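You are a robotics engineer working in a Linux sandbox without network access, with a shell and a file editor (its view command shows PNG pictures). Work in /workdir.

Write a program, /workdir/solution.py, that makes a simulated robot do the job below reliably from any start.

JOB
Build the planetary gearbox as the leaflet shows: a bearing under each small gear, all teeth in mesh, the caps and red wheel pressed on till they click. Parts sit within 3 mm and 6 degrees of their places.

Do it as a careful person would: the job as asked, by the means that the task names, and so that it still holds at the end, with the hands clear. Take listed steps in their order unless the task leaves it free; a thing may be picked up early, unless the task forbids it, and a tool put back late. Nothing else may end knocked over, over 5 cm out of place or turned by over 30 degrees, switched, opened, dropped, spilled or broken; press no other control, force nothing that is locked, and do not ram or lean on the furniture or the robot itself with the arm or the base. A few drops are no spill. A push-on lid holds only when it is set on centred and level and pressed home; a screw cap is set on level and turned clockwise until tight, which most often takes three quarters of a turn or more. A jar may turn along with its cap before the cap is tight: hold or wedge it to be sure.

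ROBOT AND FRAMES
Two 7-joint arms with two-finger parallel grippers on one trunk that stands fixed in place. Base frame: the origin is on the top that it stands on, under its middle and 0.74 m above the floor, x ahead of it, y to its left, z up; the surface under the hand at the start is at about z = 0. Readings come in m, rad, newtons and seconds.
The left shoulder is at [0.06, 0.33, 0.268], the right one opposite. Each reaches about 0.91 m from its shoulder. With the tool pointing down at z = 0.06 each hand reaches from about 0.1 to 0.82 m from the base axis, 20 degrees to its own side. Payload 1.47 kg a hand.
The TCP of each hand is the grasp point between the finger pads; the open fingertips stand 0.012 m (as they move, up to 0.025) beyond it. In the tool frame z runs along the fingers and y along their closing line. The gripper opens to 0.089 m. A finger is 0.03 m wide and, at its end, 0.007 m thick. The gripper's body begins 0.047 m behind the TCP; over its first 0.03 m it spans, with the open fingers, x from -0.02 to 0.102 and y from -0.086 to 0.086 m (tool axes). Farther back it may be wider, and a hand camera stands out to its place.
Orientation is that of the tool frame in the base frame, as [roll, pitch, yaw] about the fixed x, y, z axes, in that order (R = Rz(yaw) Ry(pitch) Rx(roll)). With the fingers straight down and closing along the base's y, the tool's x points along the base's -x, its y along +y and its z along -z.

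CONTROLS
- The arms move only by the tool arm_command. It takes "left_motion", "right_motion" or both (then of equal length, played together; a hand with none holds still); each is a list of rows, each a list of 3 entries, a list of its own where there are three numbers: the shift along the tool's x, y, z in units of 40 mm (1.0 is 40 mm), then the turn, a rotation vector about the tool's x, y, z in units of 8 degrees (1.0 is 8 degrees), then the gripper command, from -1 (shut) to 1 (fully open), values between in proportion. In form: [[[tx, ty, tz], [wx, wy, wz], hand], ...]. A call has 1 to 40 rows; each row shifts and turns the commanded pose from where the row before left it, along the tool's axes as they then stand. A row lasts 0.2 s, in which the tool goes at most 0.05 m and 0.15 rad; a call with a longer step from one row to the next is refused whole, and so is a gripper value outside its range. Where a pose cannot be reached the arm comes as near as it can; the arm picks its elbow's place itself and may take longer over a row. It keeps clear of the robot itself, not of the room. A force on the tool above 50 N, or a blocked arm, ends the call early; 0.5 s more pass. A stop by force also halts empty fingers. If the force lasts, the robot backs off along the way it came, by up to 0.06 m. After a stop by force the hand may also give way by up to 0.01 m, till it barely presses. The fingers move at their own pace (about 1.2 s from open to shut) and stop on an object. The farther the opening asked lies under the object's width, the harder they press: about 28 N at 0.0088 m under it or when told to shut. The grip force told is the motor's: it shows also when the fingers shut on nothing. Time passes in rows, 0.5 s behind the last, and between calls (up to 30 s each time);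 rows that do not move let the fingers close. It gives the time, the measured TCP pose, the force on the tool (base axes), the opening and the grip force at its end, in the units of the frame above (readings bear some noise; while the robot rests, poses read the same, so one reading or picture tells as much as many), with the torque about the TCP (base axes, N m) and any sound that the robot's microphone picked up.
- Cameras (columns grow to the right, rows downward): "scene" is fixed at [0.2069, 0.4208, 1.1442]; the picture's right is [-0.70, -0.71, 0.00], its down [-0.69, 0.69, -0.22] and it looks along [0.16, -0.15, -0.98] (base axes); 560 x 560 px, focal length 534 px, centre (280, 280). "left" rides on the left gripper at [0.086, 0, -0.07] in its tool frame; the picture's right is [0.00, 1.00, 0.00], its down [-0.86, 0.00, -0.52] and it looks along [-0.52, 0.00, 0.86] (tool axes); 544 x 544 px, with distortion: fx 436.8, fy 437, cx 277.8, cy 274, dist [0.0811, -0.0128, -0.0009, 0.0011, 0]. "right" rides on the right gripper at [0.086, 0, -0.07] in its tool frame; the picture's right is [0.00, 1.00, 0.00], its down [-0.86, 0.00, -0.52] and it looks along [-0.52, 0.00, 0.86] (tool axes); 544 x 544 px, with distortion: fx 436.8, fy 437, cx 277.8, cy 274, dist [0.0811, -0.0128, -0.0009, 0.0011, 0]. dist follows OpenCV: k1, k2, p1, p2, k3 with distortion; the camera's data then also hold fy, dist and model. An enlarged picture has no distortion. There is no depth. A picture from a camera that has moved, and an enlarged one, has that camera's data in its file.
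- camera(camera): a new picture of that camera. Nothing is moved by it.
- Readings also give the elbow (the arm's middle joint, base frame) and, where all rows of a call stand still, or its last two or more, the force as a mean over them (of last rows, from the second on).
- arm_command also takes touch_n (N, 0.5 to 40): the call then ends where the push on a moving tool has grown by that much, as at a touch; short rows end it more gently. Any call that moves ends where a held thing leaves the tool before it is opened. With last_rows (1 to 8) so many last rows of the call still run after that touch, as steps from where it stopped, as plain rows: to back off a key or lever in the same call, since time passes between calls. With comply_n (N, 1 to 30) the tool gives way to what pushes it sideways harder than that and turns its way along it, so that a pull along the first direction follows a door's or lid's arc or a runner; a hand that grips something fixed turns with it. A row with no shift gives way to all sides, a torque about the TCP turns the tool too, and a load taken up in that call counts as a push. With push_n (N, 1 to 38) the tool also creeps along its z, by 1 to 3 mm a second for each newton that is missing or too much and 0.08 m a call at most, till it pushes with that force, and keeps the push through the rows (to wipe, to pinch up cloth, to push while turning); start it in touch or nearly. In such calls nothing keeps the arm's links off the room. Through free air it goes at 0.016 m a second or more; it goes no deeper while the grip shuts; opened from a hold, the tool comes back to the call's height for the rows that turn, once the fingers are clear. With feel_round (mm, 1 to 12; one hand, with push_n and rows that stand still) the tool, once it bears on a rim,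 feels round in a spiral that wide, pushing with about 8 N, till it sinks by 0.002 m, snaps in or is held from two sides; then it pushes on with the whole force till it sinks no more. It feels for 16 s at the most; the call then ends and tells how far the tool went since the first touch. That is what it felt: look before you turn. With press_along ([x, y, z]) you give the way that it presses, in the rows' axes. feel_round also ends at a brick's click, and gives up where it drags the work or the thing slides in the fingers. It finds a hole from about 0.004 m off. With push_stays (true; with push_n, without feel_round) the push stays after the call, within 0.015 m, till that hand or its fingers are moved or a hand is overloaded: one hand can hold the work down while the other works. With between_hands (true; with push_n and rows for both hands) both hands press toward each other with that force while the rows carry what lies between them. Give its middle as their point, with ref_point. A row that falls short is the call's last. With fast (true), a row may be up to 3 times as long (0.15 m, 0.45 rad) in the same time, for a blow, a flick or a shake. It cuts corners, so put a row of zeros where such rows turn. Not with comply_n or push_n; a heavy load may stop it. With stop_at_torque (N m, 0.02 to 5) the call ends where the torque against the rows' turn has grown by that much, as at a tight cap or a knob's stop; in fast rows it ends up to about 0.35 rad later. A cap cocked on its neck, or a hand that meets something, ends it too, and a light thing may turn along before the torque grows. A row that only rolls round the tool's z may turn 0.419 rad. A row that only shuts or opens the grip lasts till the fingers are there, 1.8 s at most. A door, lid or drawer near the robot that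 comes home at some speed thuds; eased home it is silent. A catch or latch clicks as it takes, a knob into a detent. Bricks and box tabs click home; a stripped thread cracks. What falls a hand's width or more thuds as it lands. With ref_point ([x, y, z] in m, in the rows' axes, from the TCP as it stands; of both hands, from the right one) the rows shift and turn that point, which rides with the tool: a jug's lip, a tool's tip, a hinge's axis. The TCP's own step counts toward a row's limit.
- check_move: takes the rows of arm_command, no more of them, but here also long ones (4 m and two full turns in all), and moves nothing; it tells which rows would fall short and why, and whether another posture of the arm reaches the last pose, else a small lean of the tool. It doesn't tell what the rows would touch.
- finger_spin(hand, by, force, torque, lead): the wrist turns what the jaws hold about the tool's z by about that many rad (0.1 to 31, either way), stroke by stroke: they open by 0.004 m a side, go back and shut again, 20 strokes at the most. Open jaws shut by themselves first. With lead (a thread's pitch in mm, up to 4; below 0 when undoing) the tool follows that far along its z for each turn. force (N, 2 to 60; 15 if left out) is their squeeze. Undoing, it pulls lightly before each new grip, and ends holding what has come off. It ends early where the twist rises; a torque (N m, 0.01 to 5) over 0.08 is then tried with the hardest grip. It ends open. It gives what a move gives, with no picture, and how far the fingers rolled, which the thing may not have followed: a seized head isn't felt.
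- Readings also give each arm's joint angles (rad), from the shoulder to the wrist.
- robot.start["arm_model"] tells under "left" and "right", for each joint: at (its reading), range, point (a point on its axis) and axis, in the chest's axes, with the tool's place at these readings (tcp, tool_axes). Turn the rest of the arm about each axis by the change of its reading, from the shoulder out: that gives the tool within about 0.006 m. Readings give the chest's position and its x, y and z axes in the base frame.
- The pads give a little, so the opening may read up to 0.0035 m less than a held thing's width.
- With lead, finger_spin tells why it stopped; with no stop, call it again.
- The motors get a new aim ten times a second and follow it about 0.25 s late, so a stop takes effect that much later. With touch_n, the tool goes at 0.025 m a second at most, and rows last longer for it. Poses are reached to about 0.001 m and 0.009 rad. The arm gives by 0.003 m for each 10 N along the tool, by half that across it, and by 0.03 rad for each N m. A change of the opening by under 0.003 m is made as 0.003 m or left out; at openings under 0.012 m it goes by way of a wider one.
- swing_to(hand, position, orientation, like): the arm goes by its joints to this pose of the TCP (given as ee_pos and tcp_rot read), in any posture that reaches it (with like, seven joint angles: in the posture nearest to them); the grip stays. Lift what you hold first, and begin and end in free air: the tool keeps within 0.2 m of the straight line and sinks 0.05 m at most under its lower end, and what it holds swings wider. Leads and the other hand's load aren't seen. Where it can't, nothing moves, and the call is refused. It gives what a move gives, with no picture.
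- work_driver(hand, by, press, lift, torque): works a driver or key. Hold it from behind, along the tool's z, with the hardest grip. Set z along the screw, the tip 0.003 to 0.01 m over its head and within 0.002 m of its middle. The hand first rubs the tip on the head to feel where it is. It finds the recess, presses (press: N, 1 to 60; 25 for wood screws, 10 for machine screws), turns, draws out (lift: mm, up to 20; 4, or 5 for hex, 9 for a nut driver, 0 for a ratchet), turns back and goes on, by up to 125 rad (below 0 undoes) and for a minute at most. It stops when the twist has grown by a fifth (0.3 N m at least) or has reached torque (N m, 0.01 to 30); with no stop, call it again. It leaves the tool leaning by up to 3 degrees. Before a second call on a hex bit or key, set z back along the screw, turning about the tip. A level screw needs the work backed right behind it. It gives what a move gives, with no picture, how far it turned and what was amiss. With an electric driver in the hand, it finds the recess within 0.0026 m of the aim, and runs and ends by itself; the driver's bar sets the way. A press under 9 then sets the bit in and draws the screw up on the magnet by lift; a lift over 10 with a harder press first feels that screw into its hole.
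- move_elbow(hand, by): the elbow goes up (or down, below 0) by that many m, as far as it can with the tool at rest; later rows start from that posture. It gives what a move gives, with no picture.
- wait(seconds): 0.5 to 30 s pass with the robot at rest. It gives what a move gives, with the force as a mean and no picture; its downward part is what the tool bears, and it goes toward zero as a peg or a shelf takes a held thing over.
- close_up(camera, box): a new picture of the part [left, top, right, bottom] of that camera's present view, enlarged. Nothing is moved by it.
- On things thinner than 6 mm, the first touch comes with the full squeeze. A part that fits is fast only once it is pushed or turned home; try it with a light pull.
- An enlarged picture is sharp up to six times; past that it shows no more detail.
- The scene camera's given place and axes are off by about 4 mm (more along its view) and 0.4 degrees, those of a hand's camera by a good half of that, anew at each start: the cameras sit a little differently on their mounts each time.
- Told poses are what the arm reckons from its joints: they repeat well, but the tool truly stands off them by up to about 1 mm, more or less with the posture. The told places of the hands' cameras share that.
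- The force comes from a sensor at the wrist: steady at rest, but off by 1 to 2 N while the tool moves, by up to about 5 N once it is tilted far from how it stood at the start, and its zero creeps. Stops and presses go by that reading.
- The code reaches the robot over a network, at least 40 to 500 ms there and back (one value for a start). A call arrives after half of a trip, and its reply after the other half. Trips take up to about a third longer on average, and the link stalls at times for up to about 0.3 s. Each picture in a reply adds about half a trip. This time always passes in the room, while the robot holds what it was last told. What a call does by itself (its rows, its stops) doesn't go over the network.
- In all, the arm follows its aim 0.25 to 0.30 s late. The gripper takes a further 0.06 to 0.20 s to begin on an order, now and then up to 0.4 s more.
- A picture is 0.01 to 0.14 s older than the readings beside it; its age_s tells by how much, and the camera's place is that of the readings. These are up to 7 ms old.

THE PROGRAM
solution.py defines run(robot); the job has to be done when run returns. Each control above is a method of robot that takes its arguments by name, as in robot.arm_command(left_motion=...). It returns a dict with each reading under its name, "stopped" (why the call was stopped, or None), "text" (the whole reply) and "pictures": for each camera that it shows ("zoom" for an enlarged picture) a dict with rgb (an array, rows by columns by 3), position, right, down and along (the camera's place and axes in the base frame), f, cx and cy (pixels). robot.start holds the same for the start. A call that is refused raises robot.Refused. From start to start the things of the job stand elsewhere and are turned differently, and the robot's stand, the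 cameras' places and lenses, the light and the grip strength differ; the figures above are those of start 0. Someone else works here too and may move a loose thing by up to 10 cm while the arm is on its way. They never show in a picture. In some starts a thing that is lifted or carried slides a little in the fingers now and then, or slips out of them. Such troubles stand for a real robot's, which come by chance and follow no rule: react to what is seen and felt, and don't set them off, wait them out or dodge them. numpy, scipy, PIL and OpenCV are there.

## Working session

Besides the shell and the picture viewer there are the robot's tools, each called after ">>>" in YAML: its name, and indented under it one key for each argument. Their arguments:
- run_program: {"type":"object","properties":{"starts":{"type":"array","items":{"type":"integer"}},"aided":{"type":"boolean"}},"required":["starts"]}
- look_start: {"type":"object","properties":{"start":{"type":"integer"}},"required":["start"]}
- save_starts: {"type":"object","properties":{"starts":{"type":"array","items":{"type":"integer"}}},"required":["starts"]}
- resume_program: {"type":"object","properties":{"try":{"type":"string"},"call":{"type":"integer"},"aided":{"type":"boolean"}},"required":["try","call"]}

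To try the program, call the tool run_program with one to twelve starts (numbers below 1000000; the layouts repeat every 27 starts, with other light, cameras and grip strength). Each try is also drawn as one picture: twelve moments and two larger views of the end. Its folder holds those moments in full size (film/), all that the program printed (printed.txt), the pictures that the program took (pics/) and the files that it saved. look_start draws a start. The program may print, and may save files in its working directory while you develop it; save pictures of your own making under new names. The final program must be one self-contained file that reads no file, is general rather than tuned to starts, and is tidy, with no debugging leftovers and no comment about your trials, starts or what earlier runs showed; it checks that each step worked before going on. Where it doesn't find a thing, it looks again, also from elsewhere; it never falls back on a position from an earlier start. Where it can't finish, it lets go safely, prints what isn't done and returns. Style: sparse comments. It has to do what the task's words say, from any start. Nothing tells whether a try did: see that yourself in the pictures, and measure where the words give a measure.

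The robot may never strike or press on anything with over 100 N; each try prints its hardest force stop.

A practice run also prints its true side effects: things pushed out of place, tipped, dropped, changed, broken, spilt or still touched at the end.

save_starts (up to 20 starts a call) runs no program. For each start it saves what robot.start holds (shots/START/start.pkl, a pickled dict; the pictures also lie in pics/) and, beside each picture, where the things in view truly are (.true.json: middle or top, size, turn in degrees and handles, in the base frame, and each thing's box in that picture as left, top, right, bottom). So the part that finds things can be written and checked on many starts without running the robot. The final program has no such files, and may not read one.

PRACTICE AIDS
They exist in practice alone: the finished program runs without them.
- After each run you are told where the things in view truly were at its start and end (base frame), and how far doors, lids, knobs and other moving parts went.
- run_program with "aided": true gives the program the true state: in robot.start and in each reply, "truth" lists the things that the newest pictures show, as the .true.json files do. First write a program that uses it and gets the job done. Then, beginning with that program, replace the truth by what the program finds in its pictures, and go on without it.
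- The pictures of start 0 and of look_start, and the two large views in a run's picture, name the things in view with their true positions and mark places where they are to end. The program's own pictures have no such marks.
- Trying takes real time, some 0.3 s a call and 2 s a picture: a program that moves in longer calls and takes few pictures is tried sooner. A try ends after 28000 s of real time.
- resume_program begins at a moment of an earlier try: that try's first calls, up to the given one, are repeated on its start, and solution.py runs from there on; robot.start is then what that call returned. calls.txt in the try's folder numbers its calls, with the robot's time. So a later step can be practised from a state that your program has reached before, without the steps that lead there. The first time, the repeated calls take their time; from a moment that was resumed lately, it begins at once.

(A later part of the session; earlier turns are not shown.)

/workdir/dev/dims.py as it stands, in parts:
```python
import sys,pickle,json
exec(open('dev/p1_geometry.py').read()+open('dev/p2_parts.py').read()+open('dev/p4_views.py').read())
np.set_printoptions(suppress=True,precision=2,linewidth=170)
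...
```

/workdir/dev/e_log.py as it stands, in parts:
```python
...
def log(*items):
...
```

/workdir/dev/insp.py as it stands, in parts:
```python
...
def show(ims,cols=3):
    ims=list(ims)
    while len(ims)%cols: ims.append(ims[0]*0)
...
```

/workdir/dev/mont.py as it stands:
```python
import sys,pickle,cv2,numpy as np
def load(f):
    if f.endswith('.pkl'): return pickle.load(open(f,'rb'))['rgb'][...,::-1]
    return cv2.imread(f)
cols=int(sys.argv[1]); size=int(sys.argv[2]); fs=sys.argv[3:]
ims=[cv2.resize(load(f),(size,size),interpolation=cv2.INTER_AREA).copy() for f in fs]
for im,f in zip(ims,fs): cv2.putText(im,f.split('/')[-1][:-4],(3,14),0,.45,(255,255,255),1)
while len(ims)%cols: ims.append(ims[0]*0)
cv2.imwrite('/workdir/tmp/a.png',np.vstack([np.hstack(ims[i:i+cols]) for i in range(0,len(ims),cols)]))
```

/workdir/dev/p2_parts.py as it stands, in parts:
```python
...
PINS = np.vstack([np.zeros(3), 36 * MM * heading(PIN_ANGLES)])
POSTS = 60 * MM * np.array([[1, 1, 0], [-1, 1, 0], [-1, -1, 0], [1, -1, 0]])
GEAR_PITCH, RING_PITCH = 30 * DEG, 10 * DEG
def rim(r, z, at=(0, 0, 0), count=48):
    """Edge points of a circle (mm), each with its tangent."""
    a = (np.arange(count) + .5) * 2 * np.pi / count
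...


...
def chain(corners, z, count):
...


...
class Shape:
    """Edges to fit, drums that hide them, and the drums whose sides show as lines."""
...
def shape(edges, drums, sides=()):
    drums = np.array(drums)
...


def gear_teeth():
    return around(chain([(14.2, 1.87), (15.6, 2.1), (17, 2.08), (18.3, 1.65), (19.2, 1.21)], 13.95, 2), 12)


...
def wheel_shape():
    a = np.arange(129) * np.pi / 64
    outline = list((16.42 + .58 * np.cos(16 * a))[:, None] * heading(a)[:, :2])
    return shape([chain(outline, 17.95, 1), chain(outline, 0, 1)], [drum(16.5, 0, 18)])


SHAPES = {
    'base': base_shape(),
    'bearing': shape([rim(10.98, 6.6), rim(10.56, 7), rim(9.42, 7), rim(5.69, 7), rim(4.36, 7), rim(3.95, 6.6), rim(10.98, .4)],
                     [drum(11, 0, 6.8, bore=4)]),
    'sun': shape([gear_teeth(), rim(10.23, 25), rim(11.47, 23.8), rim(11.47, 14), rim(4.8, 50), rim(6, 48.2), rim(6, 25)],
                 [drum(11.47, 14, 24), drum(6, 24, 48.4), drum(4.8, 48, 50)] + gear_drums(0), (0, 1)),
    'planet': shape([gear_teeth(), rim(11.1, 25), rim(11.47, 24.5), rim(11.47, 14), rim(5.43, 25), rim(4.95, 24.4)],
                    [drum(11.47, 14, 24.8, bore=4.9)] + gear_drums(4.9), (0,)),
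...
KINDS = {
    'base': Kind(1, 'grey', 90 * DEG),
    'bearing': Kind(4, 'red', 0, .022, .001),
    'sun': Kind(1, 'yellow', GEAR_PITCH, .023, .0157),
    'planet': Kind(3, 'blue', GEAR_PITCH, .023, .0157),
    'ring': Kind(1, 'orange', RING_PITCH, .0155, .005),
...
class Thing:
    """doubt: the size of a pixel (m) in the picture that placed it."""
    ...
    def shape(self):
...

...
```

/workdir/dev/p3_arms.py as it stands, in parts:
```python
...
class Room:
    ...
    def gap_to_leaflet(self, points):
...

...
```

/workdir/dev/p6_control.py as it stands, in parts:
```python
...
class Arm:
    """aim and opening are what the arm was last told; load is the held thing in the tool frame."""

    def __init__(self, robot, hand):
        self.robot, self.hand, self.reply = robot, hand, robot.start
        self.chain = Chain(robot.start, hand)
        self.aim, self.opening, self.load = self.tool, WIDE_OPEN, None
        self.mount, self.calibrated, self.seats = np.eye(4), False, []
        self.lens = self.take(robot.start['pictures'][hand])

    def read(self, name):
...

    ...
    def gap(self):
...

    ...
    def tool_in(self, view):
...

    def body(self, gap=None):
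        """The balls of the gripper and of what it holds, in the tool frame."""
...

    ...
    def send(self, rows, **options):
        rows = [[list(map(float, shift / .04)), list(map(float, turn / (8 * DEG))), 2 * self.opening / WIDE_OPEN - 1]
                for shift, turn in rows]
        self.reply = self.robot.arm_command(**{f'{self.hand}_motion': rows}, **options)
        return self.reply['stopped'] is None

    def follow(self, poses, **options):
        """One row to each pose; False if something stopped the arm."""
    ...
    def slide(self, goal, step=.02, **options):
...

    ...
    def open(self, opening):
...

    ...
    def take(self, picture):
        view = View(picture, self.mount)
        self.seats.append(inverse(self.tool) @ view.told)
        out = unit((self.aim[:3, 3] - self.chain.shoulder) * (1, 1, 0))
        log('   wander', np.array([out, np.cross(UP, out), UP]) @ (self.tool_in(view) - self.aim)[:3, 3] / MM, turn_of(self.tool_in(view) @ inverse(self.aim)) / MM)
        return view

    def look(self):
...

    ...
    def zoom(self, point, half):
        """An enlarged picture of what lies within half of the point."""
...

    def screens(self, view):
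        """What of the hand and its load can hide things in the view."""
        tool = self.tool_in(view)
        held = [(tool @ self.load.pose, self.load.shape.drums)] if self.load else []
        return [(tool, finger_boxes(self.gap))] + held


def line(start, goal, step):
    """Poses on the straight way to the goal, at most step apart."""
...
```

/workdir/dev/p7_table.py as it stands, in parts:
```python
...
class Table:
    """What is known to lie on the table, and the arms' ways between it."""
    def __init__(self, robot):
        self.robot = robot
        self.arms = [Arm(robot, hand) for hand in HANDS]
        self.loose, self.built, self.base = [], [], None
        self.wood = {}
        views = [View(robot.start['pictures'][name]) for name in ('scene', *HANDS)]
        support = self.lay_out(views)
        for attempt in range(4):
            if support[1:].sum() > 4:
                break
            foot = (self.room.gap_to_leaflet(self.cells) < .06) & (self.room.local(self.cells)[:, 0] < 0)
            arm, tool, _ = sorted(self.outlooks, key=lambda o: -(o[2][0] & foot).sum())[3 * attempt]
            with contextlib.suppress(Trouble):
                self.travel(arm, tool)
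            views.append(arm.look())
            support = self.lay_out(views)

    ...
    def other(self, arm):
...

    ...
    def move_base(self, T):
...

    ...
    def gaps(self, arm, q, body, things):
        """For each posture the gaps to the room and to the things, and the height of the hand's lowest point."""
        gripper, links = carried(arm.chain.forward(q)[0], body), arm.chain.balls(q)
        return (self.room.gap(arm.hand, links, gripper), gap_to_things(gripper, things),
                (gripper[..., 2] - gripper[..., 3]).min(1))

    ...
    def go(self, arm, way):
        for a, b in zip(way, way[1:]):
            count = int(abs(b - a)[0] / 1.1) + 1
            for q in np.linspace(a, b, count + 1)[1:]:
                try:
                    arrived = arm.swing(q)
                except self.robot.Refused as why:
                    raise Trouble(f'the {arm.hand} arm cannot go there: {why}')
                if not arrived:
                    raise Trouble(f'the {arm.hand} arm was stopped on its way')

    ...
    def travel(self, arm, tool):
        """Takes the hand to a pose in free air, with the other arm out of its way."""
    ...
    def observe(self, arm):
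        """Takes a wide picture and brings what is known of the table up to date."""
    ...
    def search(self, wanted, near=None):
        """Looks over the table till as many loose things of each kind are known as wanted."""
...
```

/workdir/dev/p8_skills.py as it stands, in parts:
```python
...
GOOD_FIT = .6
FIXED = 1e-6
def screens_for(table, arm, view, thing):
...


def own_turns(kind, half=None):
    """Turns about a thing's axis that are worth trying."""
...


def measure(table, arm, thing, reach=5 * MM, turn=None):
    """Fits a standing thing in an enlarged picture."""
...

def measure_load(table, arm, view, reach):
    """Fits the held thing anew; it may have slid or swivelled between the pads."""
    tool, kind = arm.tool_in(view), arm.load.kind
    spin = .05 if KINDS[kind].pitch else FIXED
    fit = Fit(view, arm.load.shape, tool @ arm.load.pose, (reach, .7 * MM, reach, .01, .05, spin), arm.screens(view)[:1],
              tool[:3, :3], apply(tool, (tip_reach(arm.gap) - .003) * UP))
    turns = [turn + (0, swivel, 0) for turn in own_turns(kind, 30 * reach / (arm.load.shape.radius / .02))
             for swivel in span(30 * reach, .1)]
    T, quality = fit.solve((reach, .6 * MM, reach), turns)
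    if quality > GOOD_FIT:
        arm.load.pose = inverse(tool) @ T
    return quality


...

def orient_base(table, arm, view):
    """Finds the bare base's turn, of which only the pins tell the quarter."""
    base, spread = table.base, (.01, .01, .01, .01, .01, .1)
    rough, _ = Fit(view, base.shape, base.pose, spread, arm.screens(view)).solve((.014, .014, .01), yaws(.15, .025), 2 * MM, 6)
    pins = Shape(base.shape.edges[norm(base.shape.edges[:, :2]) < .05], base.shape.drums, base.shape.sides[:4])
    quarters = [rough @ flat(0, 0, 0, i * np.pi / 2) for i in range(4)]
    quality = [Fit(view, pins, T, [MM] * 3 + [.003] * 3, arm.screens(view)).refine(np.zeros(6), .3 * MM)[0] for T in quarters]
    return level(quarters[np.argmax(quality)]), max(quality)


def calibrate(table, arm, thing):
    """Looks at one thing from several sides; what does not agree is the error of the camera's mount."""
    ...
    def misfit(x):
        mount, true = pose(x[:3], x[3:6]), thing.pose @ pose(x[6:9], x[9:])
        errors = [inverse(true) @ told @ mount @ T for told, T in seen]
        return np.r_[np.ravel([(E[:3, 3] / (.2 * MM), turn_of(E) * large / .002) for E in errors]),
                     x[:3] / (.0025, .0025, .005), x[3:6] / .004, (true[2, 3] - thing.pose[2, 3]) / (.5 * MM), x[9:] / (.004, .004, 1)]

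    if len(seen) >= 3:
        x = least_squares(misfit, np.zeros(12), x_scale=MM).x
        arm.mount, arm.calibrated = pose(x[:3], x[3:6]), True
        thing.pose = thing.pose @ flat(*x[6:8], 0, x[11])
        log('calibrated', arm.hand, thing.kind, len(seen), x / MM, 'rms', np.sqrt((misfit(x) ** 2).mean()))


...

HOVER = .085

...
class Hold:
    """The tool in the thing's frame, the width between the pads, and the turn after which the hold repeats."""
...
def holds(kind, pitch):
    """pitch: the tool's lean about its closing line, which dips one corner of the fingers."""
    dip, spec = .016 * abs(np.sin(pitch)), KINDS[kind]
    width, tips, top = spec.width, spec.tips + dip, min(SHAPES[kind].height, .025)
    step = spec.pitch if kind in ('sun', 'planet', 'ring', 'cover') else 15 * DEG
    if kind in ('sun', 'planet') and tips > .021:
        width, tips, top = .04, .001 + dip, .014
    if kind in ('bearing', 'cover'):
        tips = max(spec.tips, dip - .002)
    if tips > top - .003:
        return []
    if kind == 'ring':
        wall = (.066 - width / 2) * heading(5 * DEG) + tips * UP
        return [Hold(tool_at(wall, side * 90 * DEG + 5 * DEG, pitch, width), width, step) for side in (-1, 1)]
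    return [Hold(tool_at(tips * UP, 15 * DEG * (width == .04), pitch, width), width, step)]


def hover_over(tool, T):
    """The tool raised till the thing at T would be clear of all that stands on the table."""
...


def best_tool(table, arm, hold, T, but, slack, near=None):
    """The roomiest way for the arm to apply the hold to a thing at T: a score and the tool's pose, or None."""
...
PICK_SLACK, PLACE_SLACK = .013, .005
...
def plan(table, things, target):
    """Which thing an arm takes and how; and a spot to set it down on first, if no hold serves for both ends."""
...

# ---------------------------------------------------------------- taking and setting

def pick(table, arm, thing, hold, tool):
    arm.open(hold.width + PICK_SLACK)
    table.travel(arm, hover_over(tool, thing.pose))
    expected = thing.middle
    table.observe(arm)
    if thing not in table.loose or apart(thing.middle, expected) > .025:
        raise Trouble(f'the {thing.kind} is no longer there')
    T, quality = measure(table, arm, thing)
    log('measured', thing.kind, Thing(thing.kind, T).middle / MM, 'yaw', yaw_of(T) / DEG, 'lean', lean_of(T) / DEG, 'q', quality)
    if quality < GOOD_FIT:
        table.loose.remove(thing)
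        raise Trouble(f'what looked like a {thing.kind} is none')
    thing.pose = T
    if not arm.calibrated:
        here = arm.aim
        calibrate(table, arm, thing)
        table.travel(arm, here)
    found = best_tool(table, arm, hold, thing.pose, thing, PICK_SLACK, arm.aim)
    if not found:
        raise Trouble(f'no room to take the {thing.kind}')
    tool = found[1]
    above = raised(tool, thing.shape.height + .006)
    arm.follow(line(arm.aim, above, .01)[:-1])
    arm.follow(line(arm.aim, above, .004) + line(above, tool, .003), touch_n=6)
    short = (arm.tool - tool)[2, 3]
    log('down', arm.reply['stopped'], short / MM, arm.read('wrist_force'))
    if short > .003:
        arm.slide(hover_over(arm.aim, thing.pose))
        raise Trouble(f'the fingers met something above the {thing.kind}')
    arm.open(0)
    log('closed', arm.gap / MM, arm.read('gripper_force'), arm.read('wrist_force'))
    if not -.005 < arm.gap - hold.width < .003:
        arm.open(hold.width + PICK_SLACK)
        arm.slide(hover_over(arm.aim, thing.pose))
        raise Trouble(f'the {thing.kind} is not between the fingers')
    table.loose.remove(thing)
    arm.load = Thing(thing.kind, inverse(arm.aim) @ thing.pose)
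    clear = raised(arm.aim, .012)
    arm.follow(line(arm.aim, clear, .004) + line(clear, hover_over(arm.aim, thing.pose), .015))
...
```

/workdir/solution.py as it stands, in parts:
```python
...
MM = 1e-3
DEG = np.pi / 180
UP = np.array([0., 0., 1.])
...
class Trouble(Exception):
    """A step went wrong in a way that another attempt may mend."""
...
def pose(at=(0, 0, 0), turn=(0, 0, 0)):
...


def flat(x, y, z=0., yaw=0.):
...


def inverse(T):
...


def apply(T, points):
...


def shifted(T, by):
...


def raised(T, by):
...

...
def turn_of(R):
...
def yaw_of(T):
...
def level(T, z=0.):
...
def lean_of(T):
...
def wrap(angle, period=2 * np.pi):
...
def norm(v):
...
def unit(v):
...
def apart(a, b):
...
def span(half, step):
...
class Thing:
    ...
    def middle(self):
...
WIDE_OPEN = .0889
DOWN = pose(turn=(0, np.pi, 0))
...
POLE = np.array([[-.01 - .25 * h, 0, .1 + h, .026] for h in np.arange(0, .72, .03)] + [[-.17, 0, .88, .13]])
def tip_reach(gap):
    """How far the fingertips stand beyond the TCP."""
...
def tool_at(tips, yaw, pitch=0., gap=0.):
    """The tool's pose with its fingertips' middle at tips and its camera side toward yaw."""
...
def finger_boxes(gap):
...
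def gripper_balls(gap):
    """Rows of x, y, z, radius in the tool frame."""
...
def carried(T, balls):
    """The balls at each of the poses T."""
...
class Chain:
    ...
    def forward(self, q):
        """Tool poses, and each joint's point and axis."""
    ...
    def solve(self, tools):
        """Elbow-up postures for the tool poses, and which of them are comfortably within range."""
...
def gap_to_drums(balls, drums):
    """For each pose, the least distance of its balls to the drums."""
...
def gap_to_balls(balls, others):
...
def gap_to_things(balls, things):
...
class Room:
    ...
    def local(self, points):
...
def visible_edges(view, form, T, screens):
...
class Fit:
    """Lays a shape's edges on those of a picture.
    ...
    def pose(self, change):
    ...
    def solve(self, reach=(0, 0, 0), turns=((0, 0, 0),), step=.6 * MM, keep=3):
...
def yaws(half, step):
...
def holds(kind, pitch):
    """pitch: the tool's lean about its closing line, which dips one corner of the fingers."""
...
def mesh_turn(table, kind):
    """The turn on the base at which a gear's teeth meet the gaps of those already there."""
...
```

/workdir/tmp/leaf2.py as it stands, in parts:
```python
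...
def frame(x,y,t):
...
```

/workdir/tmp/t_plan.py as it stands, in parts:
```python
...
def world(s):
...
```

View /workdir/tmp/a.png

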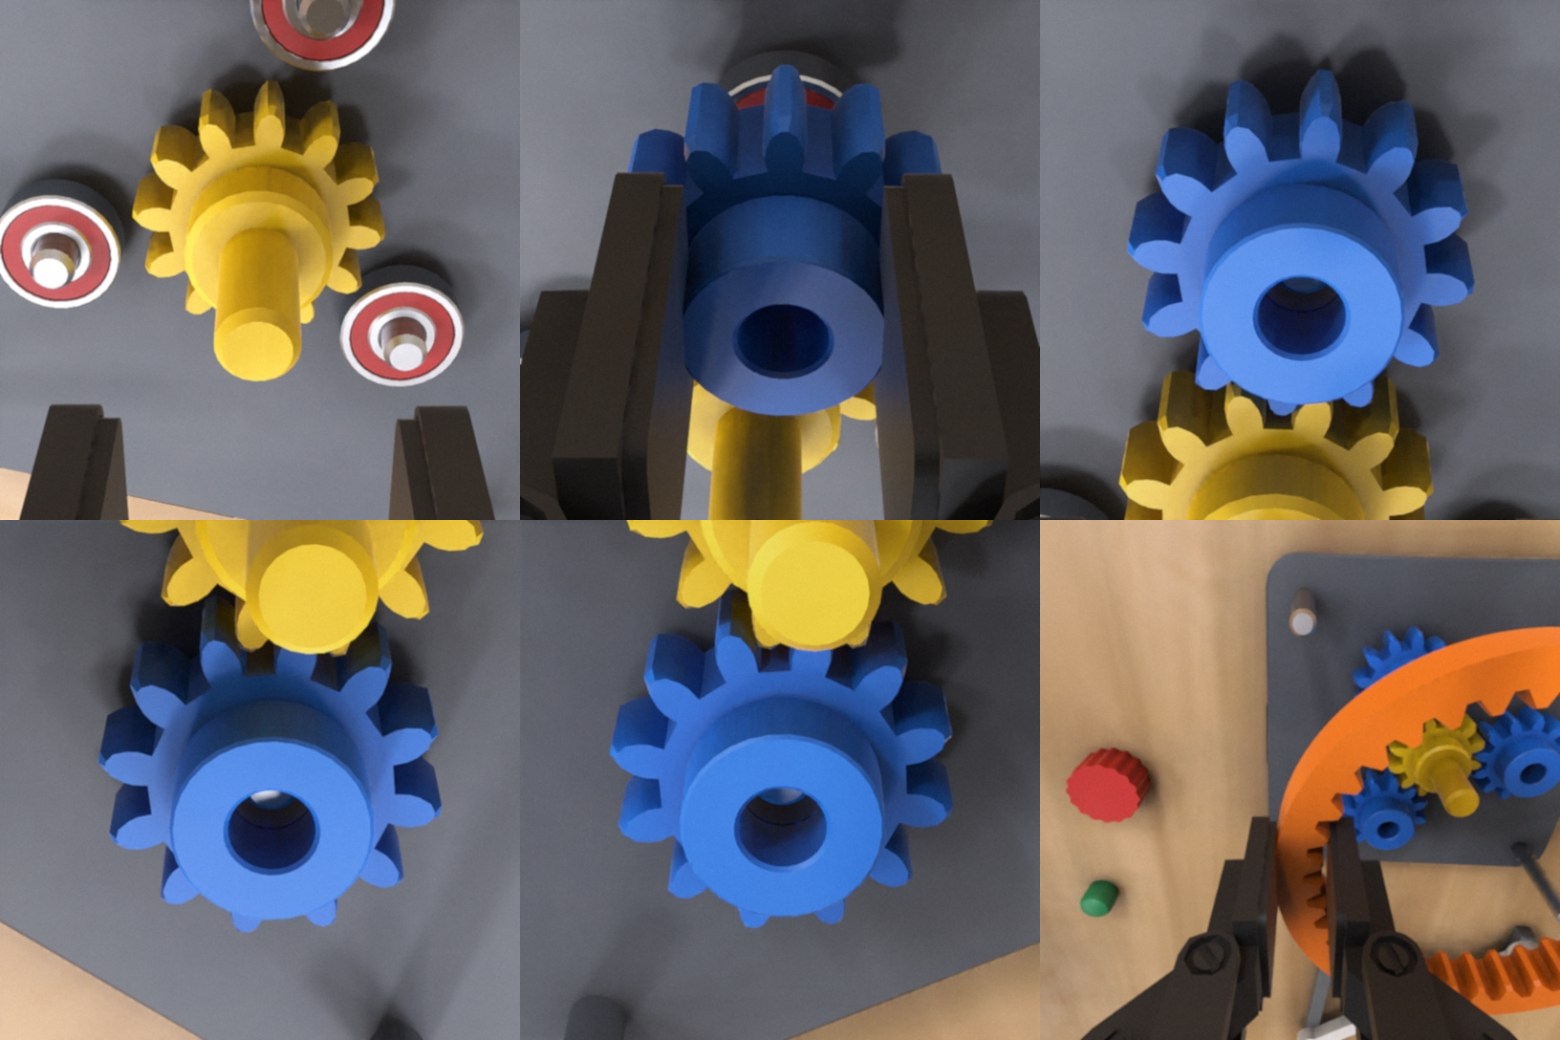

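```bash
cd /workdir
python - <<'E'
s=open('dev/p2_parts.py').read()
s=s.replace("rim(11.1, 25), rim(11.47, 24.5), rim(11.47, 14), rim(5.43, 25), rim(4.95, 24.4)","rim(11.08, 25), rim(11.46, 24.5), rim(11.46, 14), rim(5.43, 25), rim(4.94, 24.4)").replace("13.95, 2), 12)","14, 2), 12)")
s=s.replace("rim(10.23, 25), rim(11.47, 23.8), rim(11.47, 14), rim(4.8, 50), rim(6, 48.2), rim(6, 25)","rim(10.22, 25), rim(11.44, 23.8), rim(11.44, 14), rim(4.8, 50), rim(5.99, 48.2), rim(5.99, 25)")
s=s.replace("(16.42 + .58","(16.4 + .58").replace("chain(outline, 17.95, 1)","chain(outline, 18, 1)")
open('dev/p2_parts.py','w').write(s)

s=open('dev/p6_control.py').read()
s=s.replace('''    """aim and opening are what the arm was last told; load is the held thing in the tool frame."""''','''    """aim and opening are what the arm was last told; load is the held thing in the tool frame, hold how it was taken."""''')
s=s.replace("self.aim, self.opening, self.load = self.tool, WIDE_OPEN, None","self.aim, self.opening, self.load, self.hold = self.tool, WIDE_OPEN, None, None\n        self.clicks = 0")
s=s.replace("""        return self.reply['stopped'] is None
""","""        self.clicks += any(sound in str(self.reply.get('heard')) for sound in ('snap', 'click'))
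        return self.reply['stopped'] is None
""")
s=s.replace("""        out = unit((self.aim[:3, 3] - self.chain.shoulder) * (1, 1, 0))
        log('   wander', np.array([out, np.cross(UP, out), UP]) @ (self.tool_in(view) - self.aim)[:3, 3] / MM, turn_of(self.tool_in(view) @ inverse(self.aim)) / MM)
""","")
s=s.replace("[(tool, finger_boxes(self.gap))]","[(tool, finger_boxes(self.gap - .001))]")
open('dev/p6_control.py','w').write(s)

s=open('dev/p7_table.py').read()
s=s.replace("        self.wood = {}\n","        self.wood, self.barred = {}, []\n")
s=s.replace('''        return (self.room.gap(arm.hand, links, gripper), gap_to_things(gripper, things),
                (gripper[..., 2] - gripper[..., 3]).min(1))''','''        room = self.room.gap(arm.hand, links, gripper)
        for hand, posture in self.barred:
            room[(hand == arm.hand) & (abs(q - posture) < (.1, .1, .5, .1, .5, .1, .6)).all(1)] = -.05
        return room, gap_to_things(gripper, things), (gripper[..., 2] - gripper[..., 3]).min(1)''')
s=s.replace('''                except self.robot.Refused as why:
''','''                except self.robot.Refused as why:
                    self.barred.append((arm.hand, q))
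''')
open('dev/p7_table.py','w').write(s)

s=open('dev/p8_skills.py').read()
old=s[s.index("def measure_load"):s.index("def orient_base")]
new='''def measure_load(arm, view, reach):
    """Fits the held thing anew, as it may have slid or swivelled between the pads."""
    tool, load = arm.tool_in(view), arm.load
    spin = .05 if KINDS[load.kind].pitch else FIXED
    fit = Fit(view, load.shape, tool @ load.pose, (reach, .7 * MM, reach, .01, 20 * reach, spin), arm.screens(view)[:1],
              tool[:3, :3], apply(tool, (tip_reach(arm.gap) - .003) * UP))
    turns = [turn + (0, swivel, 0) for turn in own_turns(load.kind, 30 * reach / (load.shape.radius / .02))
             for swivel in span(30 * reach, .1)]
    T, quality = fit.solve((reach, .6 * MM, reach), turns)
    if quality < GOOD_FIT - .1:
        log('in hand LOST', quality)
        return False
    load.pose = inverse(tool) @ T
    # Distance is what a picture tells worst, so the way it was taken counts too, unless it has slid.
    slid = load.middle - Thing(load.kind, inverse(arm.hold.tool)).middle
    ray = unit(load.middle - apply(inverse(tool), view.eye))
    log('in hand', slid / MM, turn_of(load.pose @ arm.hold.tool) / DEG, 'ray', slid @ ray / MM, 'q', quality)
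    if norm(slid) < .0025 and load.shape.radius < .05:
        load.pose = shifted(load.pose, -.4 * (slid @ ray) * ray)
    return True


def fit_base(table, arm, view):
    base = table.base
    fit = Fit(view, base.shape, level(base.pose), (.003, .003, .001, .002, .002, .03), screens_for(table, arm, view, base))
    return fit.solve((.005, .005, .001), yaws(.03, .01), MM, 4)


def read_gears(table, arm, view):
    """Brings the turns of the sun and the planets up to date, as far as their teeth show."""
    for gear in (t for t in table.built if t.kind in ('sun', 'planet')):
        screens = screens_for(table, arm, view, gear)
        teeth = Shape(gear_teeth(), gear.shape.drums, gear.shape.sides[:0])
        if len(visible_edges(view, teeth, gear.pose, screens)) > 40:
            T, quality = Fit(view, teeth, gear.pose, (.5 * MM, .5 * MM, .4 * MM, .003, .003, .3), screens).solve(turns=own_turns(gear.kind))
            log('  gear', gear.kind, wrap(yaw_of(T) - yaw_of(table.base.pose), GEAR_PITCH) / DEG, 'was', wrap(yaw_of(gear.pose) - yaw_of(table.base.pose), GEAR_PITCH) / DEG, 'q', quality)
            if quality > GOOD_FIT:
                gear.pose = gear.pose @ flat(0, 0, 0, yaw_of(inverse(gear.pose) @ T))


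'''
s=s.replace(old,new)
s=s.replace("""        thing.pose = thing.pose @ flat(*x[6:8], 0, x[11])
        log('calibrated', arm.hand, thing.kind, len(seen), x / MM, 'rms', np.sqrt((misfit(x) ** 2).mean()))""","""        log('calibrated', arm.hand, thing.kind, len(seen), x / MM, 'rms', np.sqrt((misfit(x) ** 2).mean()))
        thing.pose = thing.pose @ flat(*x[6:8], 0, x[11])""")
s=s.replace("tool_at(tips * UP, 15 * DEG * (width == .04), pitch, width)","tool_at(tips * UP, 15 * DEG * (width == .04) + TEST_TURN * (width == .023), pitch, width)")
s=s[:s.index("# ---------------------------------------------------------------- taking and setting")]
s+='''# ---------------------------------------------------------------- taking and setting

def pick(table, arm, thing, hold, tool):
    arm.open(hold.width + PICK_SLACK)
    table.travel(arm, hover_over(tool, thing.pose))
    expected = thing.middle
    table.observe(arm)
    if thing not in table.loose or apart(thing.middle, expected) > .025:
        raise Trouble(f'the {thing.kind} is no longer there')
    T, quality = measure(table, arm, thing)
    log('measured', thing.kind, Thing(thing.kind, T).middle / MM, 'yaw', yaw_of(T) / DEG, 'lean', lean_of(T) / DEG, 'q', quality)
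    if quality < GOOD_FIT:
        table.loose.remove(thing)
        raise Trouble(f'what looked like a {thing.kind} is none')
    thing.pose = T
    if not arm.calibrated:
        here = arm.aim
        calibrate(table, arm, thing)
        table.travel(arm, here)
    found = best_tool(table, arm, hold, thing.pose, thing, PICK_SLACK, arm.aim)
    if not found:
        raise Trouble(f'no room to take the {thing.kind}')
    tool = found[1]
    above = raised(tool, thing.shape.height + .006)
    arm.follow(line(arm.aim, above, .01)[:-1])
    arm.follow(line(arm.aim, above, .004) + line(above, tool, .003), touch_n=6)
    if (arm.tool - tool)[2, 3] > .003:
        raise Trouble(f'the fingers met something above the {thing.kind}')
    arm.open(0)
    log('closed', arm.gap / MM, (arm.tool - tool)[:3, 3] / MM, arm.read('wrist_force'))
    if not -.005 < arm.gap - hold.width < .003:
        arm.open(hold.width + PICK_SLACK)
        raise Trouble(f'the {thing.kind} is not between the fingers')
    table.loose.remove(thing)
    arm.hold = Hold(inverse(thing.pose) @ tool, hold.width, hold.step)
    arm.load = Thing(thing.kind, inverse(arm.hold.tool))
    lift(arm, thing.pose)
    check_load(table, arm)


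def lift(arm, T):
    clear = raised(arm.aim, .014)
    arm.follow(line(arm.aim, clear, .004) + line(clear, hover_over(arm.aim, T), .015))


def holding(arm):
    return arm.load is not None and arm.gap > arm.hold.width - .006


def check_load(table, arm):
    if not holding(arm):
        raise Trouble(f'the {arm.load.kind} has slipped out')


def let_go(arm, T, slack):
    arm.open(arm.hold.width + slack)
    arm.load = None
    lift(arm, T)


def carry(table, arm, T, slack):
    found = best_tool(table, arm, arm.hold, T, None, slack)
    if not found:
        raise Trouble(f'no room for the {arm.load.kind}')
    table.travel(arm, hover_over(found[1], T))
    check_load(table, arm)


def tool_for(arm, T):
    """The tool's pose that brings the load to T, or to the nearest pose that is as good."""
    off = yaw_of(inverse(T) @ arm.aim @ arm.load.pose)
    pitch = KINDS[arm.load.kind].pitch if arm.load.kind != 'wheel' else 0
    return T @ flat(0, 0, 0, off - wrap(off, pitch) if pitch else off) @ inverse(arm.load.pose)


def lower(arm, tool, start, force):
    """Goes down till the load touches, slowly from the start height on; gives the height that is left."""
    slow = raised(tool, min(start, (arm.aim - tool)[2, 3]))
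    arm.follow(line(arm.aim, slow, .003) + line(slow, raised(tool, -.004), .0012), touch_n=force)
    return (arm.tool - tool)[2, 3]


def set_down(table, arm, T):
    carry(table, arm, T, PICK_SLACK)
    measure_load(arm, table.observe(arm), .005)
    kind = arm.load.kind
    T = flat(*T[:2, 3], 0, yaw_of(arm.aim @ arm.load.pose))
    tool = tool_for(arm, T)
    arm.slide(raised(tool, .03), .012)
    lower(arm, tool, .005, 5)
    check_load(table, arm)
    let_go(arm, T, PICK_SLACK)
    table.loose.append(Thing(kind, T, .001))


def locate_base(table, arm):
    view = arm.look()
    T, quality = fit_base(table, arm, view)
    change = inverse(table.base.pose) @ T
    log('base', change[:3, 3] / MM, turn_of(change) / MM, 'z', T[2, 3] / MM, 'q', quality)
    if quality < GOOD_FIT:
        raise Trouble('the base is not where it was')
    table.move_base(T)
    return view
'''
open('dev/p8_skills.py','w').write(s)
E
cat > dev/p9_job.py <<'E'


# ---------------------------------------------------------------- the job

@dataclass
class Step:
    """at: the seat on the base. entry: the height above it of the first touch. caught: below this it cannot fall off."""
    kind: str
    at: np.ndarray
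    entry: float
    caught: float


STEPS = ([Step('bearing', p + .014 * UP, .013, .008) for p in PINS]
         + [Step('sun', .014 * UP, .008, .005)]
         + [Step('planet', p + .014 * UP, .014, .005) for p in PINS[1:]]
         + [Step('ring', .012 * UP, .016, .008)]
         + [Step('spacer', p + .012 * UP, .048, .036) for p in POSTS]
         + [Step('cover', .041 * UP, .023, .012)]
         + [Step('cap', p + .05 * UP, .010, .005) for p in POSTS]
         + [Step('wheel', .052 * UP, .012, .006)])
PRESSED = ('cap', 'wheel')


def seat_of(table, step):
    """Where the part belongs, turned so that its teeth meet the gaps of the gears already there."""
    turns = lambda kind: np.array([yaw_of(t.pose) - yaw_of(table.base.pose) for t in table.built if t.kind == kind])
    turn = 0.
    if step.kind == 'planet':
        turn = GEAR_PITCH / 2 - turns('sun')[0]
    elif step.kind == 'ring':
        turn = np.angle(np.exp(12j * turns('planet')).mean()) / 36 + RING_PITCH / 2
    return table.base.pose @ flat(*step.at, turn)


def line_up(table, arm, step):
    """Brings the load just over its seat; gives the tool's pose for the seat."""
    carry(table, arm, seat_of(table, step), PLACE_SLACK)
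    view = locate_base(table, arm)
    if step.kind in ('planet', 'ring'):
        read_gears(table, arm, view)
    measure_load(arm, view, .005)
    seat = seat_of(table, step)
    arm.slide(raised(tool_for(arm, seat), step.entry + .007), .008)
    check_load(table, arm)
    held = Thing(step.kind, arm.aim @ arm.load.pose)
    view = arm.zoom(held.middle, np.hypot(held.shape.radius, held.shape.height / 2) + .004)
    if not measure_load(arm, view, .002):
        raise Trouble(f'the {step.kind} does not sit well in the fingers')
    # The arm strays a little from its aim, and about half of that lasts.
    stray = (arm.tool_in(view) - arm.aim)[:3, 3]
    log('stray', stray / MM)
    return shifted(tool_for(arm, seat), -.5 * stray)


def insert(table, arm, step):
    tool = line_up(table, arm, step)
    height = lower(arm, tool, step.entry + .003, 5)
    log('lowered', height / MM, tool[:3, :3].T @ (arm.tool - tool)[:3, 3] / MM, tool[:3, :3].T @ arm.read('wrist_force'))
    for _ in range(3):
        before = height
        if .002 < height < step.entry - .001:
            height = lower(arm, tool, height, 9)
            log('  again', height / MM, tool[:3, :3].T @ (arm.tool - tool)[:3, 3] / MM, tool[:3, :3].T @ arm.read('wrist_force'))
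        if before - height < .001:
            break
    check_load(table, arm)
    if not -.003 < height < step.caught:
        arm.zoom(seat_of(table, step)[:3, 3] + height * UP, SHAPES[step.kind].radius + .03)
        raise Trouble(f'the {step.kind} does not go in')
    part = Thing(step.kind, arm.aim @ arm.load.pose)
    let_go(arm, part.pose, PLACE_SLACK)
    seat = seat_of(table, step)
    part.pose = seat @ flat(0, 0, 0, yaw_of(inverse(seat) @ part.pose))
    return part


def inspect(table, arm, part, step):
    """How high the part stands over its seat. If it is not on it, it counts as loose again."""
    view = arm.zoom(part.middle, np.hypot(part.shape.radius, part.shape.height / 2) + .008)
    spin = .1 if KINDS[part.kind].pitch else FIXED
    fit = Fit(view, part.shape, part.pose, (.001, .001, .006, .04, .04, spin), screens_for(table, arm, view, part))
    T, quality = fit.solve((.0018, .0018, .006), own_turns(part.kind), keep=5)
    change = inverse(part.pose) @ T
    log('seated', change[:3, 3] / MM, turn_of(change) / DEG, 'q', quality)
    if quality < GOOD_FIT or norm(change[:2, 3]) > .004 or lean_of(change) > 4 * DEG or change[2, 3] > .002 + step.caught * (part.kind in PRESSED):
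        if quality > GOOD_FIT:
            table.loose.append(Thing(part.kind, T))
        raise Trouble(f'the {part.kind} is not in its place')
    part.pose = part.pose @ flat(0, 0, 0, yaw_of(change))
    return change[2, 3]


def press(table, arm, part):
    """Presses a part home with the shut fingertips."""
    hold = Hold(tool_at(part.shape.height * UP, 0), 0., 15 * DEG)
    for arm, near in ((arm, arm.aim), (arm, None), (table.other(arm), None)):
        if found := best_tool(table, arm, hold, part.pose, part, 0., near):
            break
    else:
        raise Trouble(f'no room to press the {part.kind}')
    tool, clicks = found[1], arm.clicks
    if near is None:
        table.travel(arm, raised(tool, .04))
    arm.slide(raised(tool, .015), .01)
    arm.open(0)
    for options in ({'touch_n': 20}, {'touch_n': 38}, {}):
        arm.slide(raised(tool, -.02), .001, **options)
        log('pressed', (arm.tool - tool)[:3, 3] / MM, arm.reply.get('heard'))
        if arm.clicks > clicks:
            break
    arm.rise(.04)
    return arm.clicks > clicks


def recover(table):
    for arm in table.arms:
        if arm.load and not holding(arm):
            log('LOST', arm.load.kind, arm.tool[:3, 3] / MM)
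            arm.load, table.lost_at = None, arm.tool[:3, 3] * (1, 1, 0)
        balls = carried(arm.tool, arm.body())
        rise = HOVER - (balls[:, 2] - balls[:, 3]).min()
        if rise > .01:
            clear = raised(arm.aim, min(rise, .014))
            arm.follow(line(arm.aim, clear, .003) + line(clear, raised(arm.aim, rise), .01))


def fetch(table, step):
    """Gets the step's part into a hand that can set it; gives that arm."""
    needed = KINDS[step.kind].count - sum(t.kind == step.kind for t in table.built)
    while True:
        table.search({step.kind: needed}, table.lost_at)
        table.lost_at = None
        things = [t for t in table.loose if t.kind == step.kind]
        if not things:
            raise Trouble(f'no {step.kind} is to be seen')
        thing, arm, hold, tool, spot = plan(table, things, seat_of(table, step))
        log('plan', arm.hand, thing.middle / MM, spot is not None, 'pitch', lean_of(tool @ DOWN) / DEG)
        pick(table, arm, thing, hold, tool)
        if spot is None:
            return arm
        set_down(table, arm, spot)


def do_step(table, step):
    for attempt in range(7):
        try:
            log('----', step.kind, attempt)
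            arm = next((arm for arm in table.arms if arm.load), None) or fetch(table, step)
            clicks = arm.clicks
            part = insert(table, arm, step)
            inspect(table, arm, part, step)
            table.built.append(part)
            if step.kind in ('sun', 'planet'):
                read_gears(table, arm, arm.look())
            if step.kind in PRESSED and arm.clicks == clicks:
                log('click', press(table, arm, part))
            table.barred.clear()
            return True
        except Trouble as trouble:
            log('TROUBLE', trouble)
            if 'no ' + step.kind in str(trouble):
                return False
            recover(table)
    return False


def prepare(table):
    table.search({kind: spec.count for kind, spec in KINDS.items()})
    for arm in sorted(table.arms, key=lambda a: abs(apart(a.chain.shoulder, table.base.middle) - .42)):
        if not any(a.calibrated for a in table.arms):
            tools = np.array([tool_at(table.base.middle + .12 * UP, yaw) for yaw in np.arange(12) * 30 * DEG])
            q, fine = arm.chain.solve(tools)
            room = np.minimum(table.gaps(arm, q, arm.body(), [])[0], .04) - .002 * abs(q - arm.joints)[:, 6]
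            table.travel(arm, tools[np.argmax(room + fine)])
            table.base.pose, quality = orient_base(table, arm, table.observe(arm))
            log('orient', table.base.middle / MM, yaw_of(table.base.pose) / DEG, quality)
        calibrate(table, arm, table.base)


def run(robot):
    global TEST_TURN
    TEST_TURN = 7.5 * DEG * (int(robot.start['pictures']['scene']['rgb'].sum()) % 2)
    log('TEST_TURN', TEST_TURN / DEG)
    table = Table(robot)
    prepare(table)
    for step in STEPS:
        if not do_step(table, step):
            print('not done from', step.kind)
            return
    print('done')
E
sed -i 's/        self.wood, self.barred = {}, \[\]/        self.wood, self.barred, self.lost_at = {}, [], None/' dev/p7_table.py
sed -i 's/^HOVER = .085/HOVER = .085\nTEST_TURN = 0./' dev/p8_skills.py
dev/build.sh dev/e_log.py; cat tmp/t_plan.py tmp/fake.py; python -m pyflakes solution.py 2>/dev/null | head
```

```text
1724 solution.py
import os; os.chdir('/workdir/tmp')
exec(open('fake.py').read())
import json,glob
NAMES={'gearbox base':'base','ball bearing':'bearing','sun gear':'sun','planet gear':'planet','ring gear':'ring','spacer':'spacer','cover frame':'cover','locking cap':'cap','drive wheel':'wheel'}
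leaf=pickle.load(open('../dev/leaf.pkl','rb'))
def world(s):
    r=Fake(s); T=Table.__new__(Table); T.arms=[Arm(r,h) for h in HANDS]; T.robot=r
    L=flat(leaf[s][0],leaf[s][1],0,leaf[s][2]); T.room=Room(L,{a.hand:a.chain for a in T.arms}); T.cells=apply(L,grid(*CELLS,[0]))
    x=T.room.local(T.cells); T.bare=T.room.on_table(T.cells)&(x[:,0]>-.55)&(T.room.gap_to_leaflet(T.cells)>.01)
    for d in T.room.drums: T.bare&=apart(T.cells,d)>d[2]+.02
    tt={(t['name'],tuple(t['centre'])):t for f in glob.glob(f'/workdir/shots/{s}/pics/*.true.json') for t in json.load(open(f))['things'] if t['name'] in NAMES}
    th=[Thing(NAMES[t['name']],flat(*t['centre'][:2],max(0,t['centre'][2]-SHAPES[NAMES[t['name']]].height/2),t['yaw']*DEG)) for t in tt.values()]
    T.base=[t for t in th if t.kind=='base'][0]; T.loose=[t for t in th if t.kind!='base']; T.built=[]
    for t in th:
        if t.kind=='cover': T.bare&=apart(T.cells,t.middle)>.1
        if t.kind=='bearing': T.bare&=apart(T.cells,t.middle)>.03
    return T
for s in map(int,sys.argv[1:]):
    T=world(s); out=[]; t0=time.time()
    for kind,at,entry in STEPS:
        place=flat(*at,mesh_turn(T,kind)); things=[t for t in T.loose if t.kind==kind]; w='?'
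        if things:
            w=''
            try:
                for i in range(3):
                    thing,arm,hold,tool,spot=plan(T,things,T.base.pose@place)
                    p=round(lean_of(tool@DOWN)/DEG); w+=arm.hand[0]+(str(p) if p else '')
                    if spot is None: break
                    thing.pose=spot
                T.loose.remove(thing)
            except Trouble as e: w+='FAIL'
        out.append(w); T.built.append(Thing(kind,T.base.pose@place))
    print(s,' '.join(out),round(time.time()-t0),flush=True)
import pickle,sys,time
exec(open('/workdir/solution.py').read())
class Fake:
    class Refused(Exception): pass
    def __init__(s,n): s.start=pickle.load(open(f'/workdir/shots/{n}/start.pkl','rb'))
```

```bash
cd /workdir && python - <<'E'
s=open('tmp/t_plan.py').read()
s=s.replace("T.built=[]","T.built=[]; T.barred=[]").replace("for kind,at,entry in STEPS:\n        place=flat(*at,mesh_turn(T,kind));","for step in STEPS:\n        kind=step.kind; place=inverse(T.base.pose)@seat_of(T,step);")
s=s.replace("        out.append(w); T.built.append(Thing(kind,T.base.pose@place))","""        T.built.append(Thing(kind,T.base.pose@place))
        if kind in PRESSED: w+='+' if any(best_tool(T,a,Hold(tool_at(.016*UP,0),0.,15*DEG),T.built[-1].pose,T.built[-1],0.) for a in T.arms) else 'NOPRESS'
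        out.append(w)""")
open('tmp/t_plan.py','w').write(s)
s=open('tmp/fake.py').read().replace("solution.py').read())","solution.py').read().split('\\nimport pickle, time')[0])\ndef log(*a): pass\nnp.set_printoptions(linewidth=200,precision=3,suppress=True)")
open('tmp/fake.py','w').write(s)
E
cat > tmp/t10.py <<'E'
import sys; sys.argv=sys.argv[:1]
exec(open('/workdir/tmp/t_plan.py').read())
T=world(8); th=[t for t in T.loose if t.kind=='planet' and t.middle[0]>.85][0]; print(th.middle,T.room.local(th.middle),[ (t.kind,(t.middle-th.middle)) for t in T.loose if apart(t.middle,th.middle)<.1])
arm=T.arms[1]
for p in (15,30,45,-30,-45):
    for hold in holds('planet',p*DEG):
        tools=hold.tools(th.pose); q,f=arm.chain.solve(tools); q2,f2=arm.chain.solve([hover_over(t,th.pose) for t in tools]); f&=f2
        print(p,hold.width,f.sum(),[np.array(g)[f] for g in T.gaps(arm,q,gripper_balls(hold.width+.013),T.things(th))] if f.any() else '')
T=world(13); th=[t for t in T.loose if t.kind=='planet' and t.middle[0]<.06][0]; arm=T.arms[1]; hold=holds('planet',0)[0]
s,tool=best_tool(T,arm,hold,th.pose,th,.013); q,f=arm.chain.solve([tool,hover_over(tool,th.pose)]); L=arm.chain.balls(q)
print(s,q,T.gaps(arm,q,gripper_balls(.036),[])[0],gap_to_balls(L,POLE),gap_to_drums(L,T.room.drums[:7]),gap_to_drums(carried(arm.chain.forward(q)[0],gripper_balls(.036)),T.room.drums))
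E
python tmp/t10.py; grep -n "" runs/011_start13/calls.txt | tail -8; (python tmp/t_plan.py 0 1 2 3 4 5 6 7 9 10 11 12 > tmp/o1 & python tmp/t_plan.py 13 14 15 16 17 18 19 20 21 22 23 24 25 26 >tmp/o2; wait); cat tmp/o1 tmp/o2
```

```text
[ 0.873 -0.262  0.013] [0.081 0.322 0.013] [('planet', array([0., 0., 0.]))]
15 0.023 0 
30 0.04 2 [array([-0.021, -0.049]), array([1., 1.]), array([0.005, 0.005])]
-30 0.04 1 [array([-0.049]), array([1.]), array([0.005])]
1.972462649971991 [[ 1.596  0.35   0.     2.184  0.     0.608 -0.918]
 [ 1.596  0.18   0.     2.132  0.     0.829 -0.918]] [0.038 0.038] [0.039 0.054] [0.102 0.162] [0.038 0.038]
171:171 364.4 s arm_command
172:172 366.7 s swing_to
173:173 368.3 s arm_command
174:174 370.2 s swing_to
175:175 371.8 s arm_command
176:176 373.6 s swing_to
177:177 375.1 s arm_command
178:178 377.1 s swing_to
0 l l l l l l l l15l l r r r l15r r l15r+ ?+ ?+ ?+ ?+ 4
1 l l lr l l l lr l l r r r15 l45r r r+ ?+ ?NOPRESS ?+ ?+ 4
2 l l r l l r l30r l30r l r r l l r l+ ?+ ?+ ?+ ?+ 3
3 l l l l l15r l r r15r l r r l ? r r+ r+ ?+ ?+ ?+ 3
4 l l l l l l l ? l r r r l15r r r+ l15l+ ?+ ?+ ?+ 4
5 l l r r l l lr l15l l r r r r15 r l15r+ ?+ ?+ ?+ ?+ 3
6 l l lr l l30r l lr ? l l r r r r r+ r+ ?+ ?+ ?+ 4
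7 r l r l l l l l l r r l15r r15r r r+ ?+ ?+ ?+ ?+ 4
9 l l l l r r l r15l l r r r l r r+ ?+ ?+ ?+ ?+ 3
10 l l l l l l l l30r l r r r ? r r+ r+ ?+ ?+ ?+ 3
11 l l l l l r l l l r l l l l lr+ ?+ ?+ ?+ ?+ 2
12 r l r l l l l r l r l r r15r r r+ ?+ ?+ ?+ ?+ 4
13 l l l l l l r r l l r r r r r+ ?+ ?+ ?+ ?+ 3
14 l l l l r l l r l r r l r r r+ ?+ ?+ ?+ ?+ 3
15 l l l l l15l l l r l r r l r r r+ ?+ ?+ ?+ ?+ 4
16 l l l l l l l l15l l r r l30l ? r r+ r+ ?+ ?+ ?+ 4
17 l r r l l l l l15r r r r r l15r r l+ ?+ ?+ ?+ ?+ 3
18 l l l l l l l r l r r ? ? r r+ r+ r+ ?+ ?+ 3
19 l l l l l l l l l r l l l15l r r+ ?+ ?+ ?+ ?+ 3
20 l l l l r l l15l ? l r r r r15r r r+ r15r+ ?+ ?+ ?+ 3
21 l l l l r l l l15l l r r r ? r r+ r+ ?+ ?+ ?+ 3
22 l l l l l l l r r r r l r r r+ ?+ ?+ ?+ ?+ 3
23 r r r r r l r l15l l l l l30l l15l l l+ ?+ ?+ ?+ ?+ 4
24 l l l l l l l l l r r l ? r r+ r15r+ ?+ ?+ ?+ 3
25 r r r l l l l l l r l l r15r r l+ ?+ ?+ ?+ ?+ 3
26 l l r l l l l l l r r r15r ? r l+ r15l+ ?+ ?+ ?+ 3
```

```bash
cd /workdir && cat > tmp/t10.py <<'E'
import sys; sys.argv=sys.argv[:1]
exec(open('/workdir/tmp/t_plan.py').read())
T=world(8); th=[t for t in T.loose if t.kind=='planet' and t.middle[0]>.85][0]; print(T.room.leaflet[:3,3],yaw_of(T.room.leaflet)/DEG,T.room.local(T.arms[1].chain.shoulder))
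arm=T.arms[1]
for p in (30,-30,37,45):
    for hold in holds('planet',p*DEG):
        tools=hold.tools(th.pose); q,f=arm.chain.solve(tools); q2,f2=arm.chain.solve([hover_over(t,th.pose) for t in tools]); f&=f2
        for i in np.flatnonzero(f):
            for name,b in (('links',arm.chain.balls(q[i][None])[0]),('grip',carried(tools[i],gripper_balls(hold.width+.013)))):
                g=T.room.gap_to_leaflet(b[:,:3])-b[:,3]; print(p,i,name,g.min(),T.room.local(b[g.argmin(),:3]),b[g.argmin(),3])
T=world(1); print(T.base.middle,yaw_of(T.base.pose)/DEG,apply(T.base.pose,POSTS),T.room.local(apply(T.base.pose,POSTS)))
E
python tmp/t10.py; python dev/mont.py 2 700 shots/8/pics/000_scene.png shots/1/pics/000_scene.png
```

```text
[ 0.544 -0.215  0.   ] -84.0 [ 0.064 -0.493  0.268]
30 0 links -0.02136574066869848 [0.071 0.123 0.208] 0.06
30 0 grip -0.018612782116874713 [0.066 0.224 0.182] 0.05
30 1 links -0.049348267810570834 [0.13  0.196 0.244] 0.055
30 1 grip -0.035751426553797025 [0.117 0.229 0.182] 0.05
-30 7 links -0.04934828127617506 [0.13  0.196 0.244] 0.055
-30 7 grip -0.041464423169665705 [0.13  0.197 0.057] 0.023
37 1 links -0.06622474840865761 [0.14  0.17  0.228] 0.055
37 1 grip -0.054684820064155745 [0.124 0.21  0.17 ] 0.05
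37 11 links 0.01622718432800241 [0.015 0.241 0.15 ] 0.047
37 11 grip -0.007837876176654393 [0.044 0.229 0.138] 0.038
[0.258 0.246 0.03 ] -83.0 [[0.325 0.194 0.001]
 [0.31  0.313 0.001]
 [0.191 0.298 0.001]
 [0.206 0.179 0.001]] [[-0.187  0.029  0.001]
 [-0.194  0.148  0.001]
 [-0.314  0.142  0.001]
 [-0.307  0.022  0.001]]
```

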